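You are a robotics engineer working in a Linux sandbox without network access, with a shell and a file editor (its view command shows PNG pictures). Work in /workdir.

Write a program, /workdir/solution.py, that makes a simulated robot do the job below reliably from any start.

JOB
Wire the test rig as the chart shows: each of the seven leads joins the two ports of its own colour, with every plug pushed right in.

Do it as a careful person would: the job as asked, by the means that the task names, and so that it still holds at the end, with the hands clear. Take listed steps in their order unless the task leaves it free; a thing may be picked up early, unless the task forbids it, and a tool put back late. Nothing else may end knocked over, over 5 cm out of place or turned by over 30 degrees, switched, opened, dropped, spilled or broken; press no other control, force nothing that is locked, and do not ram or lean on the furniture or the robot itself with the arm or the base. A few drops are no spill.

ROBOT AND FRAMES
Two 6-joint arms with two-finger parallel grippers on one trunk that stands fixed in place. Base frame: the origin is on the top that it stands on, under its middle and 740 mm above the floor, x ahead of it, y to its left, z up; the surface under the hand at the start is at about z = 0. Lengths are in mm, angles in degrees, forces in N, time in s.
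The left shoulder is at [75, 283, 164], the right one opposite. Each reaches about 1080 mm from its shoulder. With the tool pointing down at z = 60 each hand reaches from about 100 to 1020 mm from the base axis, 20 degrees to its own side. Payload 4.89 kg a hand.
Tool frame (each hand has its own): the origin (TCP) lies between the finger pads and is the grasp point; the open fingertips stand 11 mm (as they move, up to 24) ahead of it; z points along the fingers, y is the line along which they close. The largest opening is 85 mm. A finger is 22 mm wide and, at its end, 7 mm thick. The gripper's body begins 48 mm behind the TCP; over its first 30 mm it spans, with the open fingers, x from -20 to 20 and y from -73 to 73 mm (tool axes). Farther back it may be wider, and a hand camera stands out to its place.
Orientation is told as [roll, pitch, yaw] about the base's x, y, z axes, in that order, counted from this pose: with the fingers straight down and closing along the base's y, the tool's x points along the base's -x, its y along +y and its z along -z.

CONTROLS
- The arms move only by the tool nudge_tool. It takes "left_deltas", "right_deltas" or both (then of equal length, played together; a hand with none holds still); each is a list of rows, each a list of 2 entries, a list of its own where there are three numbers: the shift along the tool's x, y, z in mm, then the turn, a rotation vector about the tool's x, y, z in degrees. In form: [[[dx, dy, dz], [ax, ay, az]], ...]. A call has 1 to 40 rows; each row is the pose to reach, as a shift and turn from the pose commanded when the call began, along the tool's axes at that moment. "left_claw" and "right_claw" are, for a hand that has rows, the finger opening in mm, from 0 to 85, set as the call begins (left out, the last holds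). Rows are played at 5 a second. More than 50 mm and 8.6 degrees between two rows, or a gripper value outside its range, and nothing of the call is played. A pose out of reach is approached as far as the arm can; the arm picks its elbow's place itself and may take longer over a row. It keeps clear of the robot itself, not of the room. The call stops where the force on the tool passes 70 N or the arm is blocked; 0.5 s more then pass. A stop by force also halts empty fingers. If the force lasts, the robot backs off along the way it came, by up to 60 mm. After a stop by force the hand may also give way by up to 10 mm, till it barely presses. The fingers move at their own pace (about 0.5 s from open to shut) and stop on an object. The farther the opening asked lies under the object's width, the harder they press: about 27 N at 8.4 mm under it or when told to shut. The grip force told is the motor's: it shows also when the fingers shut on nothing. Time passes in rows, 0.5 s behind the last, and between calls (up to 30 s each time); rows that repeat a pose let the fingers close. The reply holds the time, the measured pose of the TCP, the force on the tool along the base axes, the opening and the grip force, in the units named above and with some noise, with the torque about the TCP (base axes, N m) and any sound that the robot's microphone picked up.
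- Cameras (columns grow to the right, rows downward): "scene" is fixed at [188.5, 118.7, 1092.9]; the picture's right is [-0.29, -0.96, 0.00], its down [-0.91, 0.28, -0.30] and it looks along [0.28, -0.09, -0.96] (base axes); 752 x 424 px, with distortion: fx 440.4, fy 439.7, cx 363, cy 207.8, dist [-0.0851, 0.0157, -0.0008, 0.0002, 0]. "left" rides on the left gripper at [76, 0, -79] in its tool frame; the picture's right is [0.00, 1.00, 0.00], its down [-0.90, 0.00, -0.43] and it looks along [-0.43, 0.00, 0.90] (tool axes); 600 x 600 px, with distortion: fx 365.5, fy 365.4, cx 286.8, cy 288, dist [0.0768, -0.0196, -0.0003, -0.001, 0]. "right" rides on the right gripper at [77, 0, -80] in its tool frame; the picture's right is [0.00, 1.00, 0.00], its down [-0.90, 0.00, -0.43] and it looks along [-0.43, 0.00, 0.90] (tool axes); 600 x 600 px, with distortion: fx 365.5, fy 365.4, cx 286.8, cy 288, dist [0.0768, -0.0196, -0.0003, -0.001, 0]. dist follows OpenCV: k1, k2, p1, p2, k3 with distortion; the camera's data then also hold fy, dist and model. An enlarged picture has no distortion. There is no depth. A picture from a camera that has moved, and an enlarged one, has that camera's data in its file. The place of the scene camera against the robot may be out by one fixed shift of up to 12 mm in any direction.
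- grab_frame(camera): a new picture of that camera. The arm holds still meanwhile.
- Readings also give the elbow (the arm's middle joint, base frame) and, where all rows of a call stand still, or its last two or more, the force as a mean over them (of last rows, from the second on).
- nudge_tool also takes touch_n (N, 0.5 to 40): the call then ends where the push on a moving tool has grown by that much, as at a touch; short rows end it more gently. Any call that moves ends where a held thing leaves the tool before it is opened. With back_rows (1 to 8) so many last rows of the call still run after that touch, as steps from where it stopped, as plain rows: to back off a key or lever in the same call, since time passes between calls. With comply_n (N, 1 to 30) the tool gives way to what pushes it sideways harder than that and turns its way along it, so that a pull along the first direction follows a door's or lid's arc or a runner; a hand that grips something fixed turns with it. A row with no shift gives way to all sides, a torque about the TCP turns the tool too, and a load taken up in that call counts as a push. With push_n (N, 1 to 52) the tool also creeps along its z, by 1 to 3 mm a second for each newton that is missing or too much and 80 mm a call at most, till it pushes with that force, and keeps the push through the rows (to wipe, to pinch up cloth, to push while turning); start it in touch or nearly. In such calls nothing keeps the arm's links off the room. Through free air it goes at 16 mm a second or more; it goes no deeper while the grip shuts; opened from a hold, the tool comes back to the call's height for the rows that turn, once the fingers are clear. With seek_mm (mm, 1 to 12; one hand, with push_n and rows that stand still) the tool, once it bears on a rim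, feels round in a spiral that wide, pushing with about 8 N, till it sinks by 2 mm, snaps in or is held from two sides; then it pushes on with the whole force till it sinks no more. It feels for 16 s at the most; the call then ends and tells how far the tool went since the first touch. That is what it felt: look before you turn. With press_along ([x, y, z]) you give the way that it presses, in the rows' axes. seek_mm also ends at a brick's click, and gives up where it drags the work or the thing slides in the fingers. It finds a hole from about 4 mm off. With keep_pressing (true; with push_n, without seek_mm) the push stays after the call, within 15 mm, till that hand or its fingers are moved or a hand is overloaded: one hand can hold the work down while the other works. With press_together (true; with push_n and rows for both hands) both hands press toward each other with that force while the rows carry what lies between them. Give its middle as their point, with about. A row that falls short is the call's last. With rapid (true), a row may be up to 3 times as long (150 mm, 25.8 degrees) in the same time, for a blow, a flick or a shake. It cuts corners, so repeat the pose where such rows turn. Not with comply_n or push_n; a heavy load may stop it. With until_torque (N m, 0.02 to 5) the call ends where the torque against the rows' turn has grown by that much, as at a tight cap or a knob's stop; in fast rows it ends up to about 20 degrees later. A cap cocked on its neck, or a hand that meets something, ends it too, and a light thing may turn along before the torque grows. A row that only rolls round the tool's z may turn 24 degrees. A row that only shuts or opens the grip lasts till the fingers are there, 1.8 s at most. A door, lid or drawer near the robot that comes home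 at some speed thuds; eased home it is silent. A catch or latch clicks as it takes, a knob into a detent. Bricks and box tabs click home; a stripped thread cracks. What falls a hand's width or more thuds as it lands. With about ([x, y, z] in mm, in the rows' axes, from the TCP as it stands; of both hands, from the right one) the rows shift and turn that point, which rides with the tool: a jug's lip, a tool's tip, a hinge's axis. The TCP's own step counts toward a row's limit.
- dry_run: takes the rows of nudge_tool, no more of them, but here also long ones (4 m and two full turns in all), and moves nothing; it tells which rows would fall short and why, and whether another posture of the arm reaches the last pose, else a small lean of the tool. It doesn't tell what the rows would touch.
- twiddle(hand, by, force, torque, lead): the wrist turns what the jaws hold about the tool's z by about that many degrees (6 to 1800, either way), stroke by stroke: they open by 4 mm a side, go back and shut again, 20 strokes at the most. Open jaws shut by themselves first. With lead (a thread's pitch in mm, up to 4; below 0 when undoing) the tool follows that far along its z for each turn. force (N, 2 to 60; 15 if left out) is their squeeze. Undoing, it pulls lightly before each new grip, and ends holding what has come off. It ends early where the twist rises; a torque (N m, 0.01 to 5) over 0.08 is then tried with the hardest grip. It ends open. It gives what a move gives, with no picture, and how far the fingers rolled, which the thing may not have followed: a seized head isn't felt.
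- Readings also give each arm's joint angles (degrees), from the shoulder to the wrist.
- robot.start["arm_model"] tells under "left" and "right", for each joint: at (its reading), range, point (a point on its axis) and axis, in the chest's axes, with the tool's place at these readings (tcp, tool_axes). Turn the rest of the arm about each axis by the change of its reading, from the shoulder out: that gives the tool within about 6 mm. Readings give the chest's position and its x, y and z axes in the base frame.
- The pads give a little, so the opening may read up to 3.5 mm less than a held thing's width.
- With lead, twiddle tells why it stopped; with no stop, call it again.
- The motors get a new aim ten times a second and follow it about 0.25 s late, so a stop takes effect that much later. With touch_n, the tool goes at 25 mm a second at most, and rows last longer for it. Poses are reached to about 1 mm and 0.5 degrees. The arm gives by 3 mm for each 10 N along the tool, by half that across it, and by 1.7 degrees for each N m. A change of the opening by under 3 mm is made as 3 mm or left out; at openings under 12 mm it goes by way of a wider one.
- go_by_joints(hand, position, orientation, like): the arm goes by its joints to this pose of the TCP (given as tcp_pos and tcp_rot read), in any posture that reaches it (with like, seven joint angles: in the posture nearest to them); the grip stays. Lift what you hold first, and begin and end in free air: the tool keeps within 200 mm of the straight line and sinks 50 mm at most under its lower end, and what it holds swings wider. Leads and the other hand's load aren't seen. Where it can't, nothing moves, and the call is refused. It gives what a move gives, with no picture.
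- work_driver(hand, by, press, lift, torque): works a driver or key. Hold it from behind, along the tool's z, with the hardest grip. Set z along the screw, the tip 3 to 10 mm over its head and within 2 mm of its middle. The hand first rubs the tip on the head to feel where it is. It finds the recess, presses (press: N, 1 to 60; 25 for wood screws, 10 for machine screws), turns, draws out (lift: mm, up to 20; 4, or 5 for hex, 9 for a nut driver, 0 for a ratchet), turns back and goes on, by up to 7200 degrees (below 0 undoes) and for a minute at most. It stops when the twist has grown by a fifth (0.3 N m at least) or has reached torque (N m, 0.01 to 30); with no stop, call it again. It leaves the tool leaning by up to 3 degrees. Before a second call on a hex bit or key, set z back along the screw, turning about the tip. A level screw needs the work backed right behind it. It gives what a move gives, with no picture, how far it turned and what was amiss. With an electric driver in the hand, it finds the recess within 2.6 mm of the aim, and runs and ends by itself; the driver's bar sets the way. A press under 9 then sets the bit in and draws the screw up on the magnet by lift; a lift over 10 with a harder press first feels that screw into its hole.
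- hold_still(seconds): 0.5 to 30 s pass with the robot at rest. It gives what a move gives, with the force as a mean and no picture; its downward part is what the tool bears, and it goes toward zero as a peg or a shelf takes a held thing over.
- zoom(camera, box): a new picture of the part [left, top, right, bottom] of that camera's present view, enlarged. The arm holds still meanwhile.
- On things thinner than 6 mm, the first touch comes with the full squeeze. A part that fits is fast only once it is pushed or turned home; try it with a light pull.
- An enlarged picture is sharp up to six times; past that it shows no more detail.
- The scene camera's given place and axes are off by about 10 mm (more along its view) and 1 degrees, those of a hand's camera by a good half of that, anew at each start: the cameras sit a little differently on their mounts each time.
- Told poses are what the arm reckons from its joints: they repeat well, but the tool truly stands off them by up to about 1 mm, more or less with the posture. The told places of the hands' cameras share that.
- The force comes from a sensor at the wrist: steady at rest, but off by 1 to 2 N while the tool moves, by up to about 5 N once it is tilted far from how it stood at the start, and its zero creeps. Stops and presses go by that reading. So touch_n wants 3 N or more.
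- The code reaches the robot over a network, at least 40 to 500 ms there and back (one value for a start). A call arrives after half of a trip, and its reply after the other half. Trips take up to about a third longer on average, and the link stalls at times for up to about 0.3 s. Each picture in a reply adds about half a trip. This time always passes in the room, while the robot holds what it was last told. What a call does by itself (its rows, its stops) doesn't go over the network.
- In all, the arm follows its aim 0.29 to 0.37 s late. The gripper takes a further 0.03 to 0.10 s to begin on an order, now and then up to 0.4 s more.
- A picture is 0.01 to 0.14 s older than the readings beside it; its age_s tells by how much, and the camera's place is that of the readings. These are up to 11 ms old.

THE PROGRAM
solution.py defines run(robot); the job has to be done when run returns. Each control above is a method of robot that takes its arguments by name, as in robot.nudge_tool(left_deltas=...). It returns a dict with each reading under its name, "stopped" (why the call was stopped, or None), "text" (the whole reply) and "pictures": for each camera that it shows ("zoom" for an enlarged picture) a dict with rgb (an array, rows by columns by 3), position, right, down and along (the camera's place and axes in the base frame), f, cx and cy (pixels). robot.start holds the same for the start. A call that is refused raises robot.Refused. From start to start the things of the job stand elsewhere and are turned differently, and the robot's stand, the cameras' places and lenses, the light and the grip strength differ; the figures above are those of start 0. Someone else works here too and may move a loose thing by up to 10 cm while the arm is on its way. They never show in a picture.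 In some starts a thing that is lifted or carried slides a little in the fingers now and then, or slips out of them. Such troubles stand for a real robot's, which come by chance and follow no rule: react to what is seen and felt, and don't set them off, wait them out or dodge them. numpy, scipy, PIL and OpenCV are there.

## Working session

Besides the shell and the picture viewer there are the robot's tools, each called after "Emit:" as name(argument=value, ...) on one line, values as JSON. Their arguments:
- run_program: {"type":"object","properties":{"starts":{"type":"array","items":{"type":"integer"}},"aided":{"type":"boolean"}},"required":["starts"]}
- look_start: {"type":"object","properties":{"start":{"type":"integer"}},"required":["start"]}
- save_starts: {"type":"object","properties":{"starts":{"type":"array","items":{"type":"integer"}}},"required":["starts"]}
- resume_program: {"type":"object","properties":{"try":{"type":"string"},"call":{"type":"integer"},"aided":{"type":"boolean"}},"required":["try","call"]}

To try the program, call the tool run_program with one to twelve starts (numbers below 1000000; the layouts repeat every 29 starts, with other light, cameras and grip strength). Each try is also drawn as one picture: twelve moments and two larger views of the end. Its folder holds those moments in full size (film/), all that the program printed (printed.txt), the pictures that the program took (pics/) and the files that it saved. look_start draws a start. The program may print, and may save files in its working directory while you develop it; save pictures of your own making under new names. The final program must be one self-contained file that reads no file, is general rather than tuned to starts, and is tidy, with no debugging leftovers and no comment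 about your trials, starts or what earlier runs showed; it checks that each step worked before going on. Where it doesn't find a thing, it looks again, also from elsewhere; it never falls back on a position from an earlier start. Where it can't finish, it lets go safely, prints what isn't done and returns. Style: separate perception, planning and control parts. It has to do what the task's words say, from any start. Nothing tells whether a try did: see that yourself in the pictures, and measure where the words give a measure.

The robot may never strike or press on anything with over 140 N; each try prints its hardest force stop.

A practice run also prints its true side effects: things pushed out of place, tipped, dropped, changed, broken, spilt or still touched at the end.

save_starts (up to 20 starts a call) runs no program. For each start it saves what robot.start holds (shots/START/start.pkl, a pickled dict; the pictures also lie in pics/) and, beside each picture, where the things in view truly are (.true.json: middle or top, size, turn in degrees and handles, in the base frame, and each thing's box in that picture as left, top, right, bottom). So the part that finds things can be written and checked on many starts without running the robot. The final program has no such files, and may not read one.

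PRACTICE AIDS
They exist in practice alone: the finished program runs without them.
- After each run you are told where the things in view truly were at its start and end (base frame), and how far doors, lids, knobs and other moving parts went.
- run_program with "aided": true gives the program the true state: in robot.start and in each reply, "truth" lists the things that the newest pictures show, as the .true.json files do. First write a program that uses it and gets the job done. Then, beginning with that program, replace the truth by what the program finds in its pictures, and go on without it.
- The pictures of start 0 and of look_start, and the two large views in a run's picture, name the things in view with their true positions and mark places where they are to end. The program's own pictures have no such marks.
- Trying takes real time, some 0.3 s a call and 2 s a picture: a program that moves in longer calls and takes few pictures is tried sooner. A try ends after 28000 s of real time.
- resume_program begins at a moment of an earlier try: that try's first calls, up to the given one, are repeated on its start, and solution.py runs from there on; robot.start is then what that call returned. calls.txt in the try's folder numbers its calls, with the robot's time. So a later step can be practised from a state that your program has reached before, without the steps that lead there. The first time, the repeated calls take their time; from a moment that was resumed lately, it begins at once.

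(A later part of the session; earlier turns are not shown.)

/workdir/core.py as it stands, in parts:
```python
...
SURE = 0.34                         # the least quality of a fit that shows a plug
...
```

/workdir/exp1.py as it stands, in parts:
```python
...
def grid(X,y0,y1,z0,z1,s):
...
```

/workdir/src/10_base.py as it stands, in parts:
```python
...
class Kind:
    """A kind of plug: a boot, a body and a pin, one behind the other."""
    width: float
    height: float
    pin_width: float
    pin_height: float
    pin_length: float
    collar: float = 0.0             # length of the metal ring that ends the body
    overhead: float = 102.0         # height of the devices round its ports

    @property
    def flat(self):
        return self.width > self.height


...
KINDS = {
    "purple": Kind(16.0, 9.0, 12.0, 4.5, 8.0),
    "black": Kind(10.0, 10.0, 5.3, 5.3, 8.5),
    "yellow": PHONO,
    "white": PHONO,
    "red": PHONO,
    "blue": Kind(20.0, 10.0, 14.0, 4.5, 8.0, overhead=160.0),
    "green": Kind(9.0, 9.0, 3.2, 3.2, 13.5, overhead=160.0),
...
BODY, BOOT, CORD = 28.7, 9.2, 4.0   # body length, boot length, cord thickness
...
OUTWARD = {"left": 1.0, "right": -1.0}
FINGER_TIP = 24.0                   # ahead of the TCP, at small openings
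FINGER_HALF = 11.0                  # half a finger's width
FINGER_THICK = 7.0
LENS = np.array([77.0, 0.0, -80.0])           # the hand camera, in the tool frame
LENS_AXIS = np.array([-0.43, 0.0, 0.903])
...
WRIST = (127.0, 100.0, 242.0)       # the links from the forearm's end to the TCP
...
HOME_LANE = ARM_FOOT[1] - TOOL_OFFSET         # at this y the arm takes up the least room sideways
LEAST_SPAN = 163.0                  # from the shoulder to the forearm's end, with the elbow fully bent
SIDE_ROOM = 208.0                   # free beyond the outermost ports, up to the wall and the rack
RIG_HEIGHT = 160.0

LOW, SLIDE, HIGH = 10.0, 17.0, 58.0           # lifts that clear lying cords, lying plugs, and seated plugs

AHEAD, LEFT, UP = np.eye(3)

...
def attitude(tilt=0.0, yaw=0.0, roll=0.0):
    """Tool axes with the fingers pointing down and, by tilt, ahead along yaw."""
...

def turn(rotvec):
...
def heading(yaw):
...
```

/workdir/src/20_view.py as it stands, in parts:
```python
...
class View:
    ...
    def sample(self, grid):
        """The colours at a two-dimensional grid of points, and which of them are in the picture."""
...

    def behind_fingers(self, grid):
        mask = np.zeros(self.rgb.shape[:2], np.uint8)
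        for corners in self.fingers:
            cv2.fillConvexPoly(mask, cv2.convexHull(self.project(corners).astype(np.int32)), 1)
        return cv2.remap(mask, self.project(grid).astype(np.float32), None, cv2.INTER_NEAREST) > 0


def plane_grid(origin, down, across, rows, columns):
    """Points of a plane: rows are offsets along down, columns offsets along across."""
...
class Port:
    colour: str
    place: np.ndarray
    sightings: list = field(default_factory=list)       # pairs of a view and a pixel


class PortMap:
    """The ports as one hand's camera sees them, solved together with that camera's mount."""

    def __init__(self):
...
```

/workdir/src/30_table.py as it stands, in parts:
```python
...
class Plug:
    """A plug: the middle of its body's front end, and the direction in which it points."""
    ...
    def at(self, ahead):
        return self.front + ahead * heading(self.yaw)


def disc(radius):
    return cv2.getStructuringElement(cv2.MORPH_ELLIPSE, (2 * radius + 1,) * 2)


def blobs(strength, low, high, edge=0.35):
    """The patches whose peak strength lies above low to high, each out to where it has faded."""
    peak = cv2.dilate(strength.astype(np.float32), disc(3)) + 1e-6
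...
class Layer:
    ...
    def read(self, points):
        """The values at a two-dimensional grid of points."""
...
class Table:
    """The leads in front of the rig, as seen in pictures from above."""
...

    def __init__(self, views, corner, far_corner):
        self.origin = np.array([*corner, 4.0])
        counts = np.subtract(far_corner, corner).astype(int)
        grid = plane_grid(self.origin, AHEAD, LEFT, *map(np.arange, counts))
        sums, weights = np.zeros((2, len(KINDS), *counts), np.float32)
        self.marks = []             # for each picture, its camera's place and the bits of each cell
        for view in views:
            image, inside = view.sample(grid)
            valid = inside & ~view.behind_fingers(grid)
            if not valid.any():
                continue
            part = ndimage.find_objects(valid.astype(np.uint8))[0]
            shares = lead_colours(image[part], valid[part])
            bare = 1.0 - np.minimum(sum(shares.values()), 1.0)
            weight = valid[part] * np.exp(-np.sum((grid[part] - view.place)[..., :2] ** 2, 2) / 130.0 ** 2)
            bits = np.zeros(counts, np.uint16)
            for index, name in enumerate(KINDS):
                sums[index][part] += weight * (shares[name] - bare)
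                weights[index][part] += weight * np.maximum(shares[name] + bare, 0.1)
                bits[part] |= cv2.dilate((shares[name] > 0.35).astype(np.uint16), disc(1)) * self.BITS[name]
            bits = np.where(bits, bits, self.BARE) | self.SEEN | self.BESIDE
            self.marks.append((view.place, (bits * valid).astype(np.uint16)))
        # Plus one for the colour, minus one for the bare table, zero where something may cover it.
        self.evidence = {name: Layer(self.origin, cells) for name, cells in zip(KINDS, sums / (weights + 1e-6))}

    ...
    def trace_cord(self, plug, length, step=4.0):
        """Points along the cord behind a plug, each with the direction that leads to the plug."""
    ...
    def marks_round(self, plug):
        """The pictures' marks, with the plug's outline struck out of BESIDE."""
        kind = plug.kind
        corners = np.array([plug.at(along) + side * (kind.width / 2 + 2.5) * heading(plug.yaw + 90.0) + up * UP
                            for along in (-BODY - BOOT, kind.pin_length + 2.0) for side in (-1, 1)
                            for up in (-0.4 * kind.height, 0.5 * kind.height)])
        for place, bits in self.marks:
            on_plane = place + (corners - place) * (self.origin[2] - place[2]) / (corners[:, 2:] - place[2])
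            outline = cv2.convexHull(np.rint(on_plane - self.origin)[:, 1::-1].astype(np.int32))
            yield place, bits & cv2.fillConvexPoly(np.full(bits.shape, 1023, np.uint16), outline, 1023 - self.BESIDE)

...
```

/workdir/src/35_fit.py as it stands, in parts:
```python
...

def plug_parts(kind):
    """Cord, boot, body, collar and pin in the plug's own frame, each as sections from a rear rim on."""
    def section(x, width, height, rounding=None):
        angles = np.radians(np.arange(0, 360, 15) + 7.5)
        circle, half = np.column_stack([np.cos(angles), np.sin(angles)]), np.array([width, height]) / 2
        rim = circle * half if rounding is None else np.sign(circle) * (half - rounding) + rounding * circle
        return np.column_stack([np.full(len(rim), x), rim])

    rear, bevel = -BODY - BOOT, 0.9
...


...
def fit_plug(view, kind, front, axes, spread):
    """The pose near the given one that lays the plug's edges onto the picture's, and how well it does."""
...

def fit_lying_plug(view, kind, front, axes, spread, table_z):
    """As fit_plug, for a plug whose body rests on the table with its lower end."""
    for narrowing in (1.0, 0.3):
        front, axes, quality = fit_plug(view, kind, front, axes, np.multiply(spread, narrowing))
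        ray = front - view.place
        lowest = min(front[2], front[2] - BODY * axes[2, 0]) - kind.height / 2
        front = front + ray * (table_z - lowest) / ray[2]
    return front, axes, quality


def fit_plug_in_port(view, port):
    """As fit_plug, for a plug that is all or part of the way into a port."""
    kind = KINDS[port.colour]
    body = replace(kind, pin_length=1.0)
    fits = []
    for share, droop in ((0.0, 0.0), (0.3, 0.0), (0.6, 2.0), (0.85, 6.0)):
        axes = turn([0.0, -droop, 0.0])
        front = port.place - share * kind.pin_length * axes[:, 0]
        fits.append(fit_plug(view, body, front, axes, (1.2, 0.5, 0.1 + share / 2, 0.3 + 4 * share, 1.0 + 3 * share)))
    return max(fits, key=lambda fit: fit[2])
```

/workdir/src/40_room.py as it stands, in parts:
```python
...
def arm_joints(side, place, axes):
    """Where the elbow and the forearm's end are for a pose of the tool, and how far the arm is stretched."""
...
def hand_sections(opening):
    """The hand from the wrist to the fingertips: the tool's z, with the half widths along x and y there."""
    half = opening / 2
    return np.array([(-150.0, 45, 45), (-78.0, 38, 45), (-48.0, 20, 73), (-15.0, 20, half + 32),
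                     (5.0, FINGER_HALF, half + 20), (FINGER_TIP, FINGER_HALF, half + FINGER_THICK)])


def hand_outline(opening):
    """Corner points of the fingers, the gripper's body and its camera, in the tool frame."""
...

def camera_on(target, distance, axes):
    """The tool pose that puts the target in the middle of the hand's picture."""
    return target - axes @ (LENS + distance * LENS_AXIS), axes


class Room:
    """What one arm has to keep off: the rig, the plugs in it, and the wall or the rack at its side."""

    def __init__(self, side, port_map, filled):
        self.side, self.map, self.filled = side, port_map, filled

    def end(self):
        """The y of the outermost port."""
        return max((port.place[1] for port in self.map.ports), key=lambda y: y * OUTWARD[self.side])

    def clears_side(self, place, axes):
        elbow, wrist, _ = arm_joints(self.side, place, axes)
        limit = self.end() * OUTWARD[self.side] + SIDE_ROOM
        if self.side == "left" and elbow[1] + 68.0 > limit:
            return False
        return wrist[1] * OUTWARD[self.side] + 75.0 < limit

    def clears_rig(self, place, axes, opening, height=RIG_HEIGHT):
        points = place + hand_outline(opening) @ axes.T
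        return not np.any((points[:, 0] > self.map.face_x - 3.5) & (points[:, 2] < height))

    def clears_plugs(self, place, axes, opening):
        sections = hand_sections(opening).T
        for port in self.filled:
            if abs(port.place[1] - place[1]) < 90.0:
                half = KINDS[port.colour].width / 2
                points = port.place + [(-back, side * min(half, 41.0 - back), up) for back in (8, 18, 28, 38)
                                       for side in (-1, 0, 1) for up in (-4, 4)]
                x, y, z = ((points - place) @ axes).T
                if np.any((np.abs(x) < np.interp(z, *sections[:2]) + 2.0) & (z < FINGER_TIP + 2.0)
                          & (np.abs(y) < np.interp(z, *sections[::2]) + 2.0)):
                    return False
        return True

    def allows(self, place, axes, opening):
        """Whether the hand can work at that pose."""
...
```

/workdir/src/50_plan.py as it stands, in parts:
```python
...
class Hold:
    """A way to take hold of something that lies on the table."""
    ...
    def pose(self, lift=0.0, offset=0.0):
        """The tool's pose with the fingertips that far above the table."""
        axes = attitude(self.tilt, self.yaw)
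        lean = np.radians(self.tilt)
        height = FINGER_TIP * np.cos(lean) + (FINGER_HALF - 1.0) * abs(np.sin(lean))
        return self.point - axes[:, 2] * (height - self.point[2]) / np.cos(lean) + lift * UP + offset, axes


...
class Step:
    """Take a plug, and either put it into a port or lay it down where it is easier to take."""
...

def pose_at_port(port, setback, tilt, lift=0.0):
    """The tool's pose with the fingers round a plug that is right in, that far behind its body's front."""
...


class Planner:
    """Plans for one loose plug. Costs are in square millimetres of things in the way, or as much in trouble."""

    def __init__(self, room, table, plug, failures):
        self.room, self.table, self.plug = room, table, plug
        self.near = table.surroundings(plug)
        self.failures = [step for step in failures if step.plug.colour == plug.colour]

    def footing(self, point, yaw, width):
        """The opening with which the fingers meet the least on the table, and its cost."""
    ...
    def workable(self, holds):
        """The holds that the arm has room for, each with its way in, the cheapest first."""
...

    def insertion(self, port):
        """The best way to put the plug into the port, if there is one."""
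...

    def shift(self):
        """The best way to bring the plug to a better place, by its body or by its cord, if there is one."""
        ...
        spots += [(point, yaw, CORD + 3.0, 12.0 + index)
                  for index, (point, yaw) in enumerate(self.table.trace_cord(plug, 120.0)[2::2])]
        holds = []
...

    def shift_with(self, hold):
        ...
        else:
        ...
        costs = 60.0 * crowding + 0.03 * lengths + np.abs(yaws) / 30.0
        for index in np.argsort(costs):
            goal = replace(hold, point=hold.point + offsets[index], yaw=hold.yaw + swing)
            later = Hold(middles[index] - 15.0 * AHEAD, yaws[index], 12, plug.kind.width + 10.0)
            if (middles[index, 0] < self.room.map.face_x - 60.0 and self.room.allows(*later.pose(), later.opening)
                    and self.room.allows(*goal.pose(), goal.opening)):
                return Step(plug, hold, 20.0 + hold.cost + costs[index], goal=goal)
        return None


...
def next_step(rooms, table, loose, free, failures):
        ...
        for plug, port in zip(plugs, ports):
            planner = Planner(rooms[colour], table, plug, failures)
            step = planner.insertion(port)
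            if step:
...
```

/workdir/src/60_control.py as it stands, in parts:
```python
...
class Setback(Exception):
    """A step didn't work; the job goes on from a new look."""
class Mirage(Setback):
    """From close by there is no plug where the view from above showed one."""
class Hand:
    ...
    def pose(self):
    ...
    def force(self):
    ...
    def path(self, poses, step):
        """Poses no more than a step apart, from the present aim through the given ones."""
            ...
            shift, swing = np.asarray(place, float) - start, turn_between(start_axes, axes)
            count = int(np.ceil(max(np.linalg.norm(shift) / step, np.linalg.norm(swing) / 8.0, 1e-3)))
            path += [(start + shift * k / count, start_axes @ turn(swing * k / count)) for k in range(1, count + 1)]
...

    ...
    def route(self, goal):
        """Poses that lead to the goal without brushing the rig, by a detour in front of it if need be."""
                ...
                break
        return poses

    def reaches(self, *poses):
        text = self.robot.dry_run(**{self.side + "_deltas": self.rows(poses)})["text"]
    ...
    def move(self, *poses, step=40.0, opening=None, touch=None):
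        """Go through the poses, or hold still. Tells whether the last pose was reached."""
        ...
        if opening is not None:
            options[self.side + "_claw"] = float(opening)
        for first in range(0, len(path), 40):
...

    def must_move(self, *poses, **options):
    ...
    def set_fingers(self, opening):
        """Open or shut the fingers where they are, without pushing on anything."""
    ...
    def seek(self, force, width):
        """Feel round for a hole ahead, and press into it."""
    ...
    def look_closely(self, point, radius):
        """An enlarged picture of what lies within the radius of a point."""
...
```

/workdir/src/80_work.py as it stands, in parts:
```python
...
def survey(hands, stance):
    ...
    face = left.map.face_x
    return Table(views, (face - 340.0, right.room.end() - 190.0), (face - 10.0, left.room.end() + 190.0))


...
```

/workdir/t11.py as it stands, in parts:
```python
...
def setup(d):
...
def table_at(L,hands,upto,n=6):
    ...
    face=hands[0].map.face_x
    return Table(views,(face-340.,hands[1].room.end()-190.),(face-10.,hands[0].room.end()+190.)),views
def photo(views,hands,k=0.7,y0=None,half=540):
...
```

View /workdir/v/a.png

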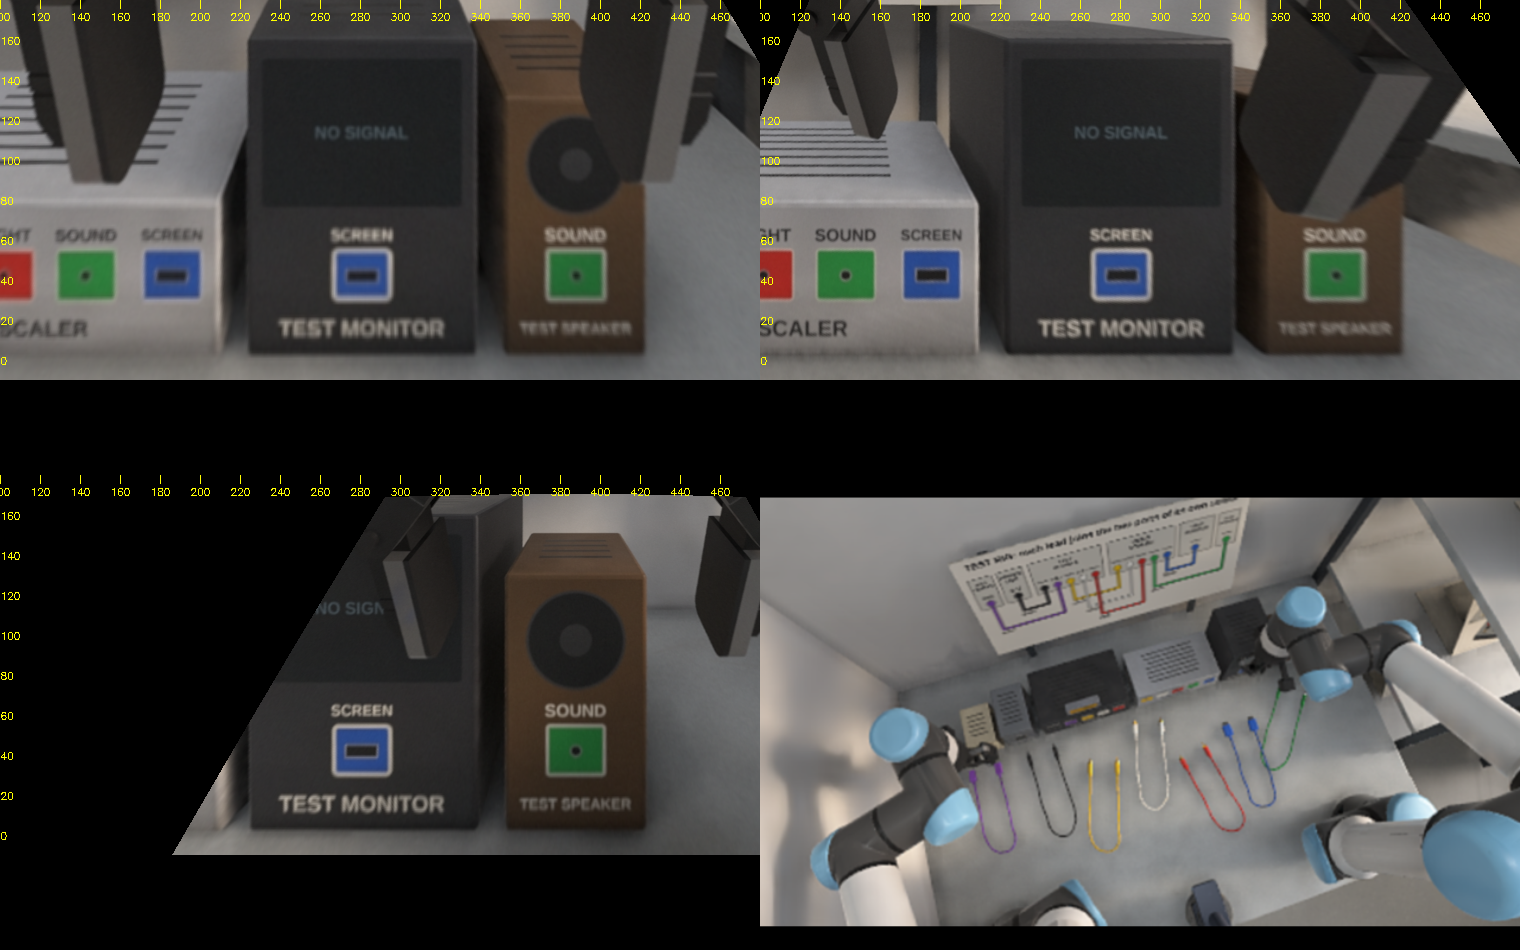

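```bash
cd /workdir && rm -rf old2 && cp -r src old2 && python3 - <<'E'
import re
def sub(f,a,b,n=1):
    s=open('src/'+f).read(); assert s.count(a)>=1,(f,a); assert n==0 or s.count(a)==n,(f,a,s.count(a)); open('src/'+f,'w').write(s.replace(a,b))
# ---- base
sub('10_base.py','''    overhead: float = 102.0         # height of the devices round its ports

    @property
    def flat(self):
        return self.width > self.height
''','''    dent: float = 0.0               # how much of each side is hidden in the pads

    @property
    def flat(self):
        return self.width > self.height

    @property
    def held(self):
        return replace(self, dent=0.5 if self.flat else 0.4)
''')
sub('10_base.py',', overhead=160.0','',2)
sub('10_base.py','LEAST_SPAN = 163.0','LEAST_SPAN = 159.0')
sub('10_base.py','RIG_HEIGHT = 160.0\n','''RIG_LENGTH = 773.0                  # between its outermost ports
RIG_HEIGHTS = (132.0, 162.0, 102.0)           # the speaker, the monitor, and the other devices,
RIG_STEPS = (45.0, 166.0)                     # which meet this far from the rightmost port
''')
# ---- view
sub('20_view.py','''    def behind_fingers(self, grid):
        mask = np.zeros(self.rgb.shape[:2], np.uint8)
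        for corners in self.fingers:
''','''    def behind(self, solids, grid):
        """Which points of a grid are hidden by the solids, each of which is given by its corners."""
        mask = np.zeros(self.rgb.shape[:2], np.uint8)
        for corners in solids:
''')
sub('20_view.py','''    sightings: list = field(default_factory=list)       # pairs of a view and a pixel
''','''    sightings: list = field(default_factory=list)       # pairs of a view and a pixel

    @property
    def kind(self):
        return KINDS[self.colour]
''')
# ---- table
sub('30_table.py','''        return self.front + ahead * heading(self.yaw)
''','''        return self.front + ahead * heading(self.yaw)

    def corners(self):
        """A box round the plug, wide enough to cover its blurred picture."""
        kind = self.kind
        return np.array([self.at(along) + side * (kind.width / 2 + 2.5) * heading(self.yaw + 90.0) + up * UP
                         for along in (-BODY - BOOT, kind.pin_length + 2.0) for side in (-1, 1)
                         for up in (-0.4 * kind.height, 0.5 * kind.height)])
''')
sub('30_table.py','''        kind = plug.kind
        corners = np.array([plug.at(along) + side * (kind.width / 2 + 2.5) * heading(plug.yaw + 90.0) + up * UP
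                            for along in (-BODY - BOOT, kind.pin_length + 2.0) for side in (-1, 1)
                            for up in (-0.4 * kind.height, 0.5 * kind.height)])
''','''        corners = plug.corners()
''')
sub('30_table.py','def __init__(self, views, corner, far_corner):\n','def __init__(self, views, corner, far_corner, filled):\n        seated = [Plug(port.colour, port.place, 0.0).corners() for port in filled]\n')
sub('30_table.py','~view.behind_fingers(grid)','~view.behind(view.fingers, grid)')
sub('30_table.py','''            weight = valid[part] * np.exp(-np.sum((grid[part] - view.place)[..., :2] ** 2, 2) / 130.0 ** 2)
''','''            weight = np.exp(-np.sum((grid[part] - view.place)[..., :2] ** 2, 2) / 130.0 ** 2)
            weight *= valid[part] & ~view.behind(seated, grid[part])
''')
# ---- fit
sub('35_fit.py','''        return np.column_stack([np.full(len(rim), x), rim])
''','''        limit = kind.width / 2 - kind.dent
        return np.column_stack([np.full(len(rim), x), np.clip(rim[:, 0], -limit, limit), rim[:, 1]])
''')
s=open('src/35_fit.py').read()
s=s[:s.index('def fit_lying_plug')]+'''def fit_lying_plug(view, kind, front, axes, spread, table_z):
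    """As fit_plug, for a plug that rests on the table with its lowest part."""
    undersides = np.array([(-BODY, 0.0, -kind.height / 2), (0.0, 0.0, -kind.height / 2),
                           (kind.pin_length, 0.0, -kind.pin_height / 2)])
    for narrowing in (1.0, 0.3):
        front, axes, quality = fit_plug(view, kind, front, axes, np.multiply(spread, narrowing))
        ray = front - view.place
        front = front + ray * (table_z - front[2] - np.min(undersides @ axes[2])) / ray[2]
    return front, axes, quality


def find_lying_plug(view, plug, table_z):
    """Fit a plug that was seen from above. It may have been pushed since, and a cord may hold one end up."""
    def fit(yaw, pitch, reach):
        axes = turn((plug.yaw + yaw) * UP) @ turn(-pitch * LEFT)
        front = plug.front + max(BODY * axes[2, 0], 0.0) * UP
        return fit_lying_plug(view, plug.kind, front, axes, (reach, reach, 0.05, 1.3 * reach, 2.0 * reach), table_z)

    fits = [fit(0.0, 0.0, 2.0)]
    if fits[0][2] < CLEAR:
        fits += [fit(yaw, pitch, 4.0) for yaw in (-18.0, 0.0, 18.0) for pitch in (10.0, 0.0, -11.0, -22.0)]
    return max(fits, key=lambda fit: fit[2])


def boot_shows(view, front, axes):
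    """Whether the boot of a fitted plug stands out from what is on both sides of it."""
    colours, _ = view.sample(plane_grid(front, axes[:, 1], axes[:, 0], np.array([-7.0, -1.2, 1.2, 7.0]),
                                        -BODY - np.arange(3.0, BOOT, 0.5)))
    right, *middle, left = np.log(colours.mean(1) + 20.0)
    return min(np.abs(side - np.mean(middle, 0)).max() for side in (left, right)) > 0.08


def fit_plug_in_port(view, port):
    """The front and the axes of the plug that is all or part of the way into a port, if there is one."""
    body = replace(port.kind, pin_length=1.0)
    fits = []
    for share, droop in ((0.0, 0.0), (0.3, 0.0), (0.35, 5.0), (0.6, 2.0), (0.85, 6.0)):
        axes = turn(-droop * LEFT)
        front = port.place - share * port.kind.pin_length * axes[:, 0]
        fits.append(fit_plug(view, body, front, axes, (1.2, 0.5, 0.1 + share / 2, 0.5 + 4 * share, 1.5 + 3 * share)))
    front, axes, quality = max(fits, key=lambda fit: fit[2])
    return (front, axes) if quality > CLEAR or (quality > SURE and boot_shows(view, front, axes)) else None


'''
s=s.replace('def plug_parts(kind):','''SURE, CLEAR = 0.34, 0.5              # qualities of a fit that shows a plug, and of one that needs no second try


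def plug_parts(kind):''')
open('src/35_fit.py','w').write(s)
# ---- room
sub('40_room.py','''    return np.array([(-150.0, 45, 45), (-78.0, 38, 45), (-48.0, 20, 73), (-15.0, 20, half + 32),
                     (5.0, FINGER_HALF, half + 20), (FINGER_TIP, FINGER_HALF, half + FINGER_THICK)])
''','''    return np.array([(-150.0, 53, 35), (-81.2, 53, 35), (-81.1, 37, 35), (-81.0, 20, 45), (-48.0, 20, 73),
                     (-15.0, 15, half + 32), (5.0, FINGER_HALF, half + 20),
                     (FINGER_TIP, FINGER_HALF, half + FINGER_THICK)])
''')
s=open('src/40_room.py').read()
s=s[:s.index('def camera_on')]+'''def camera_on(target, distance, axes):
    """The tool pose that puts the target in the middle of the hand's picture."""
    return target - axes @ (LENS + distance * LENS_AXIS), axes


def pose_over(point, yaw, tilt, tip_z):
    """The tool's pose with its z through the point and the fingertips down to the height tip_z."""
    axes, lean = attitude(tilt, yaw), np.radians(tilt)
    height = tip_z + FINGER_TIP * np.cos(lean) + (FINGER_HALF - 1.0) * abs(np.sin(lean))
    return point - axes[:, 2] * (height - point[2]) / np.cos(lean), axes


def pose_at_port(port, setback, tilt, deeper=0.0):
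    """The tool's pose with the fingers round a plug that is right in, that far behind its body's front."""
    return pose_over(port.place - setback * AHEAD, 0.0, tilt, port.place[2] - port.kind.height / 2 - deeper)


class Room:
    """What one arm has to keep off: the rig, the plugs in it, the wall or the rack at its side, and itself."""

    def __init__(self, side, port_map, filled):
        self.side, self.map, self.filled = side, port_map, filled

    def end(self):
        """The y of the outermost port."""
        return max((port.place[1] for port in self.map.ports), key=lambda y: y * OUTWARD[self.side])

    def clears_itself(self, place, axes):
        return arm_joints(self.side, place, axes)[2] > LEAST_SPAN

    def clears_side(self, place, axes):
        elbow, wrist, _ = arm_joints(self.side, place, axes)
        limit = self.end() * OUTWARD[self.side] + SIDE_ROOM
        if self.side == "left" and elbow[1] + 68.0 > limit:
            return False
        return wrist[1] * OUTWARD[self.side] + 75.0 < limit

    def clears_rig(self, place, axes, opening, margin=3.5):
        x, y, z = (place + hand_outline(opening) @ axes.T).T
        right_end = self.end() - RIG_LENGTH * (self.side == "left")
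        heights = np.take(RIG_HEIGHTS, np.searchsorted(RIG_STEPS, y - right_end))
        return not np.any((x > self.map.face_x - margin) & (z < heights))

    def clears_plugs(self, place, axes, opening):
        sections = hand_sections(opening).T
        for port in self.filled:
            if abs(port.place[1] - place[1]) < 90.0:
                half = port.kind.width / 2
                points = port.place + [(-back, side * min(half, 41.0 - back), up) for back in (8, 18, 28, 38)
                                       for side in (-1, 0, 1) for up in (-4, 4)]
                x, y, z = ((points - place) @ axes).T
                if np.any((np.abs(x) < np.interp(z, *sections[:2]) + 2.0) & (z < FINGER_TIP + 2.0)
                          & (np.abs(y) < np.interp(z, *sections[::2]) + 2.0)):
                    return False
        return True

    def allows(self, place, axes, opening):
        """Whether the hand can work at that pose."""
        return (self.clears_rig(place, axes, opening) and self.clears_itself(place, axes)
                and self.clears_side(place, axes) and self.clears_plugs(place, axes, opening))

    def allows_push(self, port, place, axes, margin=4.5):
        """Whether the hand can bring a plug to the port and push it in, up to that pose."""
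        return (self.clears_rig(place, axes, port.kind.width + 8.0, margin) and self.clears_side(place, axes)
                and self.clears_itself(place - (port.kind.pin_length + 6.0) * AHEAD, axes))

    def stances(self, port, deeper=0.0):
        """The setbacks and tilts with which a plug can be pushed into the port, each after its cost."""
        return sorted((abs(tilt - 12) / 4 + abs(setback - 20) / 2, setback, tilt)
                      for setback in (16.0, 19.0, 22.0, 25.0, 28.0) for tilt in (0, 4, 8, 12, 15, 18, 21)
                      if self.allows_push(port, *pose_at_port(port, setback, tilt, deeper)))

    def raised(self, place, axes):
        """The pose, raised as far as the elbow needs."""
        while not self.clears_itself(place, axes):
            place = place + 4.0 * UP
        return place, axes

    def nearest_fit(self, place, axes):
        """A pose to look from, shifted toward the home lane and raised as far as the arm needs."""
        place = np.array(place, float)
        lane = HOME_LANE * OUTWARD[self.side] + WRIST[2] * axes[1, 2]
        for y in np.linspace(place[1], lane, 20):
            place[1] = y
            if self.clears_side(place, axes):
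                break
        return self.raised(place, axes)


'''
open('src/40_room.py','w').write(s)
# ---- plan
sub('50_plan.py','''        axes = attitude(self.tilt, self.yaw)
        lean = np.radians(self.tilt)
        height = FINGER_TIP * np.cos(lean) + (FINGER_HALF - 1.0) * abs(np.sin(lean))
        return self.point - axes[:, 2] * (height - self.point[2]) / np.cos(lean) + lift * UP + offset, axes
''','''        place, axes = pose_over(self.point, self.yaw, self.tilt, 0.0)
        return place + lift * UP + offset, axes
''')
s=open('src/50_plan.py').read()
s=s[:s.index('def pose_at_port')]+s[s.index('class Planner'):]
open('src/50_plan.py','w').write(s)
sub('50_plan.py','''    def __init__(self, room, table, plug, failures):
        self.room, self.table, self.plug = room, table, plug
''','''    def __init__(self, room, table, plug, port, failures):
        self.room, self.table, self.plug, self.port = room, table, plug, port
        self.stances = room.stances(port)
''')
s=open('src/50_plan.py').read()
a=s.index('    def insertion'); b=s.index('    def shift(self)')
s=s[:a]+'''    def insertion(self):
        """The best way to put the plug into its port, if there is one."""
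        plug, holds = self.plug, []
        for extra, setback, tilt in self.stances:
            opening, cost = self.footing(plug.at(-setback), plug.yaw, plug.kind.width)
            holds.append(Hold(plug.at(-setback), plug.yaw, tilt, opening, cost + extra))
        tried = sum(np.linalg.norm(step.plug.middle - plug.middle) < 30.0 for step in self.failures if step.port)
        return next((Step(plug, hold, hold.cost + 12.0 * tried, self.port) for hold in self.workable(holds)), None)

'''+s[b:]
open('src/50_plan.py','w').write(s)
sub('50_plan.py','trace_cord(plug, 120.0)','trace_cord(plug, 160.0)')
sub('50_plan.py','''        for index in np.argsort(costs):
            goal = replace(hold, point=hold.point + offsets[index], yaw=hold.yaw + swing)
            later = Hold(middles[index] - 15.0 * AHEAD, yaws[index], 12, plug.kind.width + 10.0)
            if (middles[index, 0] < self.room.map.face_x - 60.0 and self.room.allows(*later.pose(), later.opening)
                    and self.room.allows(*goal.pose(), goal.opening)):
''','''        tilt = max(min((tilt for _, setback, tilt in self.stances if setback < 26.0), default=0), 10)
        for index in np.argsort(costs):
            goal = replace(hold, point=hold.point + offsets[index], yaw=hold.yaw + swing)
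            later = Hold(middles[index] - 18.0 * AHEAD, yaws[index], tilt, plug.kind.width + 10.0)
            if (middles[index, 0] < self.room.map.face_x - 60.0 and self.room.allows(*later.pose(), later.opening)
                    and self.room.allows(*goal.pose(), goal.opening)):
''')
sub('50_plan.py','''Planner(rooms[colour], table, plug, failures)
            step = planner.insertion(port)''','''Planner(rooms[colour], table, plug, port, failures)
            step = planner.insertion()''')
# ---- control
sub('60_control.py','''                break
        return poses
''','''                break
        return [self.room.raised(*pose) for pose in self.path(poses, 40.0)]
''')
sub('60_control.py','options[self.side + "_claw"] = float(opening)','options[self.side + "_claw"] = min(float(opening), 85.0)')
sub('60_control.py','''            count = int(np.ceil(max(np.linalg.norm(shift) / step, np.linalg.norm(swing) / 8.0, 1e-3)))''','''            count = max(int(np.ceil(max(np.linalg.norm(shift) / step, np.linalg.norm(swing) / 8.0) - 0.01)), 1)''')
E
cat > src/65_handle.py <<'E'
# =============================================================================
# Control: handling a plug
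# =============================================================================

@dataclass
class Grasp:
    """How a plug sits in the hand: its front and its axes in the tool frame."""
    kind: Kind
    front: np.ndarray
    axes: np.ndarray

    @classmethod
    def of(cls, hand, kind, front, axes):
        place, tool_axes = hand.pose()
        return cls(kind, tool_axes.T @ (front - place), tool_axes.T @ axes)

    def plug_pose(self, hand):
        place, axes = hand.pose()
        return place + axes @ self.front, axes @ self.axes

    def tool_pose(self, front):
        """The tool's pose that puts the plug's front there, pointing at the rig."""
        return front - self.axes.T @ self.front, self.axes.T

    def depth(self, hand, port):
        """How far the pin's tip is into the port, unless the plug has slid."""
        return self.plug_pose(hand)[0][0] + self.kind.pin_length - port.place[0]


def reach_in(hand, hold):
    """Come down shut where nothing hangs, go across, and open, which pushes hanging cords aside."""
    hand.must_move(*hand.route(hold.pose(HIGH, hold.entry)), opening=0.0)
    hand.must_move(hold.pose(SLIDE, hold.entry), hold.pose(SLIDE), step=8.0, touch=7.0)
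    hand.set_fingers(hold.opening)


def grip(hand, hold, leeway, lift=0.0):
    """Feel down to the table, or to what lies that far above it, and shut the fingers."""
    hand.must_move(hold.pose(SLIDE - 4.0), step=8.0, touch=8.0)
    hand.move(hold.pose(lift - 3.0), step=2.0, touch=4.5)
    if hand.pose()[0][2] - hold.pose(lift)[0][2] > leeway:
        raise Setback("a finger landed on something")
    hand.move((hand.aim + 0.8 * UP, hand.aim_axes))
    hand.set_fingers(0.0)
    if hand.opening < CORD / 2:
        raise Setback("the fingers shut on nothing")


def take(hand, plug, hold):
    """Grip a plug by its body, and see how it sits in the fingers."""
    kind, table_z = plug.kind, hand.map.table_z()
    reach_in(hand, hold)
    front, axes, quality = find_lying_plug(hand.look_closely(plug.middle, 36.0), plug, table_z)
    if quality < SURE:
        raise Mirage("no plug lies there")
    point = front - np.linalg.norm(hold.point - plug.front) * axes[:, 0] - table_z * UP
    hold = replace(hold, point=point, yaw=np.degrees(np.arctan2(axes[1, 0], axes[0, 0])))
    square = replace(hold, tilt=hold.tilt + np.degrees(np.arcsin(axes[2, 0])))
    grip(hand, square if hand.room.allows(*square.pose(), hold.opening) else hold, leeway=2.2,
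         lift=max(point[2] - kind.height / 2 - 1.0, 0.0))
    if abs(hand.opening - kind.width) > 1.5:
        raise Setback("the fingers hold something else than the plug's body")
    place, tool_axes = hand.pose()
    front = front - tool_axes[:, 1] * (tool_axes[:, 1] @ (front - place))
    view = hand.look_closely(front - 10.0 * axes[:, 0], 27.0)
    fit = fit_lying_plug(view, kind.held, front, axes, (1.5, 0.6, 0.05, 2.0, 0.8), table_z)
    if fit[2] < CLEAR:
        fit = max(fit, fit_plug(view, kind.held, front, axes, (3.0, 0.6, 2.0, 6.0, 0.8)), key=lambda fit: fit[2])
    if fit[2] < SURE:
        raise Setback("the plug isn't between the fingers")
    return Grasp.of(hand, kind, *fit[:2])


def lift_out(hand, hold):
    """Bring what the hand holds out from under the hanging cords, and up."""
    place, axes = hand.aim, hand.aim_axes
    hand.must_move(*[(place + offset, axes) for offset in (LOW * UP, LOW * UP + hold.entry, HIGH * UP + hold.entry)],
                   step=8.0, touch=7.0)


def lay_down(hand, hold, offset=0.0):
    """Lower what the hand holds until it is on the table, and let go."""
    hand.move(hold.pose(1.5, offset), step=6.0, touch=5.0)
    let_go(hand)


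def let_go(hand):
    """Open the fingers a little and rise out of the cords."""
    hand.set_fingers(max(hand.opening + 8.0, 14.0))
    rise = max(HIGH + FINGER_TIP + 30.0 - hand.aim[2], 10.0)
    hand.move((hand.aim + rise * UP - 6.0 * AHEAD, hand.aim_axes), step=15.0, touch=10.0)


def line_up(hand, grasp, port):
    """Hold the plug on the port's axis, with its pin's tip a little way off."""
    if not hand.room.allows_push(port, *grasp.tool_pose(port.place), margin=2.0):
        raise Setback("held like this, the plug leaves the hand no room at the port")
    front = port.place - (grasp.kind.pin_length + 7.0) * AHEAD
    hand.must_move(grasp.tool_pose(front), step=8.0, touch=8.0)
    for _ in range(3):
        error = (grasp.plug_pose(hand)[0] - front) * (LEFT + UP)
        if np.abs(error).max() < 0.4:
            break
        hand.move((hand.aim - error, hand.aim_axes))


def look_again(hand, grasp):
    """The grasp as it is now; a plug may slide in the fingers on its way."""
    kind, (front, axes) = grasp.kind.held, grasp.plug_pose(hand)
    view = hand.look_closely(front - 10.0 * axes[:, 0], 30.0)
    unmoved = fit_plug(view, kind, front, axes, (0.3, 0.3, 0.05, 0.5, 0.5))
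    moved = fit_plug(view, kind, front, axes, (3.0, 0.4, 1.2, 5.0, 0.8))
    if unmoved[2] > max(moved[2] - 0.06, SURE):
        return grasp
    if moved[2] < CLEAR - 0.05:
        raise Setback("the plug has slipped")
    return Grasp.of(hand, grasp.kind, *moved[:2])


def start_in(hand, grasp, port):
    """Put the pin into the port's mouth."""
    for attempt in range(2):
        hand.move((hand.aim + (6.5 - grasp.depth(hand, port)) * AHEAD, hand.aim_axes), step=1.5, touch=15.0)
        if grasp.depth(hand, port) > 2.8:
            return
        if attempt == 0:
            hand.seek(force=10.0, width=4.0)
    raise Setback("the pin doesn't find the hole")


def push_home(hand, grasp, port):
    """Push harder and harder until the plug snaps in. The arm gives way, so more travel is more force."""
    home = np.array([grasp.tool_pose(port.place)[0][0], *hand.aim[1:]])
    for beyond in (3.5, 6.0, 8.5, 11.0, 13.5, 16.0):
        if "snap" in hand.sounds or grasp.depth(hand, port) > grasp.kind.pin_length + 2.5 or hand.force[0] < -42.0:
            break
        hand.move((home + beyond * AHEAD, hand.aim_axes), step=1.5, touch=24.0)
    snapped = "snap" in hand.sounds
    let_go(hand)
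    return snapped


def waiting_pose(grasp, port):
    return grasp.tool_pose(port.place - (grasp.kind.pin_length + 32.0) * AHEAD + 22.0 * UP)


def bring_to_port(hand, grasp, port):
    """Carry a plug to its port, and start it in."""
    hand.must_move(*hand.route(waiting_pose(grasp, port)), step=10.0, touch=8.0)
    line_up(hand, grasp, port)
    seen = look_again(hand, grasp)
    if seen is not grasp:
        line_up(hand, seen, port)
    hand.sounds.clear()
    start_in(hand, seen, port)
    return seen


def put_back(hand, grasp, step):
    """Draw a plug away from the rig and lay it down where it came from."""
    place, axes = hand.aim, hand.aim_axes
    waiting = waiting_pose(grasp, step.port)[0]
    back, out = np.minimum(place, [waiting[0], np.inf, np.inf]), np.maximum(place[2], waiting[2])
    hand.move(hand.room.raised(place + (back - place) / 2, axes), hand.room.raised(np.array([*back[:2], out]), axes),
              step=8.0, touch=25.0)
    hand.move(*hand.route(step.hold.pose(HIGH, step.hold.entry)), step=10.0, touch=8.0)
    lay_down(hand, step.hold, step.hold.entry)


def plug_in(hand, step):
    """Take a plug and put it into its port. Tells whether it was heard to snap home."""
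    grasp = take(hand, step.plug, step.hold)
    lift_out(hand, step.hold)
    try:
        grasp = bring_to_port(hand, grasp, step.port)
    except Setback:
        if hand.opening > CORD / 2:
            put_back(hand, grasp, step)
        raise
    return push_home(hand, grasp, step.port)


def shift_plug(hand, step):
    """Carry a plug to a better place, or drag it there by its cord."""
    hold, goal = step.hold, step.goal
    reach_in(hand, hold)
    grip(hand, hold, leeway=7.0)
    if hand.opening > CORD + 3.0:
        lift_out(hand, hold)
        hand.move(*hand.route(goal.pose(HIGH)), step=10.0, touch=7.0)
    else:
        hand.move(hold.pose(LOW / 2), goal.pose(LOW / 2), step=8.0, touch=6.0)
    lay_down(hand, goal, (hand.aim - goal.pose()[0]) * (AHEAD + LEFT))


def look_at_port(hand, port):
    """The front and the axes of the plug in a port, or None if the port is empty."""
    place, axes = pose_at_port(port, 24.0, 17)
    hand.must_move(*hand.route((place + 24.0 * UP, axes)), opening=port.kind.width + 18.0)
    return fit_plug_in_port(hand.look_closely(port.place - 18.0 * AHEAD, 32.0), port)


def push_again(hand, port, front, axes):
    """Grip a plug that is part of the way in, deeply, and push. Tells whether it was heard to snap home."""
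    stances = hand.room.stances(port, DEEPER)
    if not stances:
        raise Setback("the hand has no room at the port")
    _, setback, tilt = stances[0]
    place, tool_axes = pose_at_port(port, setback, tilt, DEEPER)
    place = place + (front - setback * axes[:, 0]) - (port.place - setback * AHEAD)
    hand.must_move((place + 25.0 * UP, tool_axes), opening=port.kind.width + 9.0)
    hand.must_move((place, tool_axes), step=5.0, touch=6.0)
    grasp = Grasp.of(hand, port.kind, front, axes)
    hand.set_fingers(0.0)
    if abs(hand.opening - port.kind.width) > 1.5:
        raise Setback("the fingers don't hold the plug in the port")
    hand.sounds.clear()
    hand.move(grasp.tool_pose(np.array([front[0], *port.place[1:]])), step=2.0, touch=10.0)
    return push_home(hand, grasp, port)


E
python3 - <<'E'
def sub(f,a,b,n=1):
    s=open('/workdir/src/'+f).read(); assert s.count(a)==n,(f,a,s.count(a)); open('/workdir/src/'+f,'w').write(s.replace(a,b))
sub('10_base.py','''and seated plugs
''','''and seated plugs
DEEPER = 8.0                        # a grip that much deeper than one on the table slips less
''')
sub('80_work.py','''    return Table(views, (face - 340.0, right.room.end() - 190.0), (face - 10.0, left.room.end() + 190.0))''',
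'''    return Table(views, (face - 340.0, right.room.end() - 190.0), (face, left.room.end() + 190.0), left.room.filled)''')
E
python3 build.py && sed -i 's/(face-10.,hands\[0\].room.end()+190.))/(face,hands[0].room.end()+190.),hands[0].room.filled)/' t11.py && python3 - <<'E'
from t11 import *
L,hands,job=setup('runs/020_start0')
base={p:p.place.copy() for h in hands for p in h.map.ports}
for face,off in ((410,0),(460,-50),(460,0),(460,100),(510,-50),(550,50)):
    for p in base: p.place=base[p]+[face-510,off,0]
    for h in hands: h.map.face_x=face
    print(face,off,[(p.colour[:3],len(s:=job.hand_for[p.colour].room.stances(p)),s[0][1:] if s else None,[x[1:] for x in job.hand_for[p.colour].room.stances(p,8.)[:1]]) for p in job.ports if p.colour in('purple','blue','green') or p is job.ports[2]])
E
```

```text
410 0 [('pur', 18, (19.0, 12), [(19.0, 12)]), ('pur', 32, (19.0, 12), [(19.0, 12)]), ('bla', 26, (19.0, 12), [(19.0, 12)]), ('blu', 28, (19.0, 12), [(19.0, 12)]), ('blu', 3, (19.0, 21), [(28.0, 18)]), ('gre', 30, (19.0, 12), [(19.0, 12)]), ('gre', 15, (19.0, 12), [(19.0, 12)])]
460 -50 [('pur', 32, (19.0, 12), [(19.0, 12)]), ('pur', 32, (19.0, 12), [(19.0, 12)]), ('bla', 32, (19.0, 12), [(19.0, 12)]), ('blu', 28, (19.0, 12), [(19.0, 12)]), ('blu', 6, (19.0, 21), [(22.0, 21)]), ('gre', 30, (19.0, 12), [(19.0, 12)]), ('gre', 29, (19.0, 12), [(19.0, 12)])]
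460 0 [('pur', 32, (19.0, 12), [(19.0, 12)]), ('pur', 32, (19.0, 12), [(19.0, 12)]), ('bla', 32, (19.0, 12), [(19.0, 12)]), ('blu', 28, (19.0, 12), [(19.0, 12)]), ('blu', 6, (19.0, 21), [(22.0, 21)]), ('gre', 30, (19.0, 12), [(19.0, 12)]), ('gre', 29, (19.0, 12), [(19.0, 12)])]
460 100 [('pur', 32, (19.0, 12), [(19.0, 12)]), ('pur', 32, (19.0, 12), [(19.0, 12)]), ('bla', 32, (19.0, 12), [(19.0, 12)]), ('blu', 28, (19.0, 12), [(19.0, 12)]), ('blu', 6, (19.0, 21), [(22.0, 21)]), ('gre', 30, (19.0, 12), [(19.0, 12)]), ('gre', 30, (19.0, 12), [(19.0, 12)])]
510 -50 [('pur', 32, (19.0, 12), [(19.0, 12)]), ('pur', 32, (19.0, 12), [(19.0, 12)]), ('bla', 32, (19.0, 12), [(19.0, 12)]), ('blu', 28, (19.0, 12), [(19.0, 12)]), ('blu', 6, (19.0, 21), [(22.0, 21)]), ('gre', 30, (19.0, 12), [(19.0, 12)]), ('gre', 30, (19.0, 12), [(19.0, 12)])]
550 50 [('pur', 32, (19.0, 12), [(19.0, 12)]), ('pur', 32, (19.0, 12), [(19.0, 12)]), ('bla', 32, (19.0, 12), [(19.0, 12)]), ('blu', 28, (19.0, 12), [(19.0, 12)]), ('blu', 6, (19.0, 21), [(22.0, 21)]), ('gre', 30, (19.0, 12), [(19.0, 12)]), ('gre', 30, (19.0, 12), [(19.0, 12)])]
```

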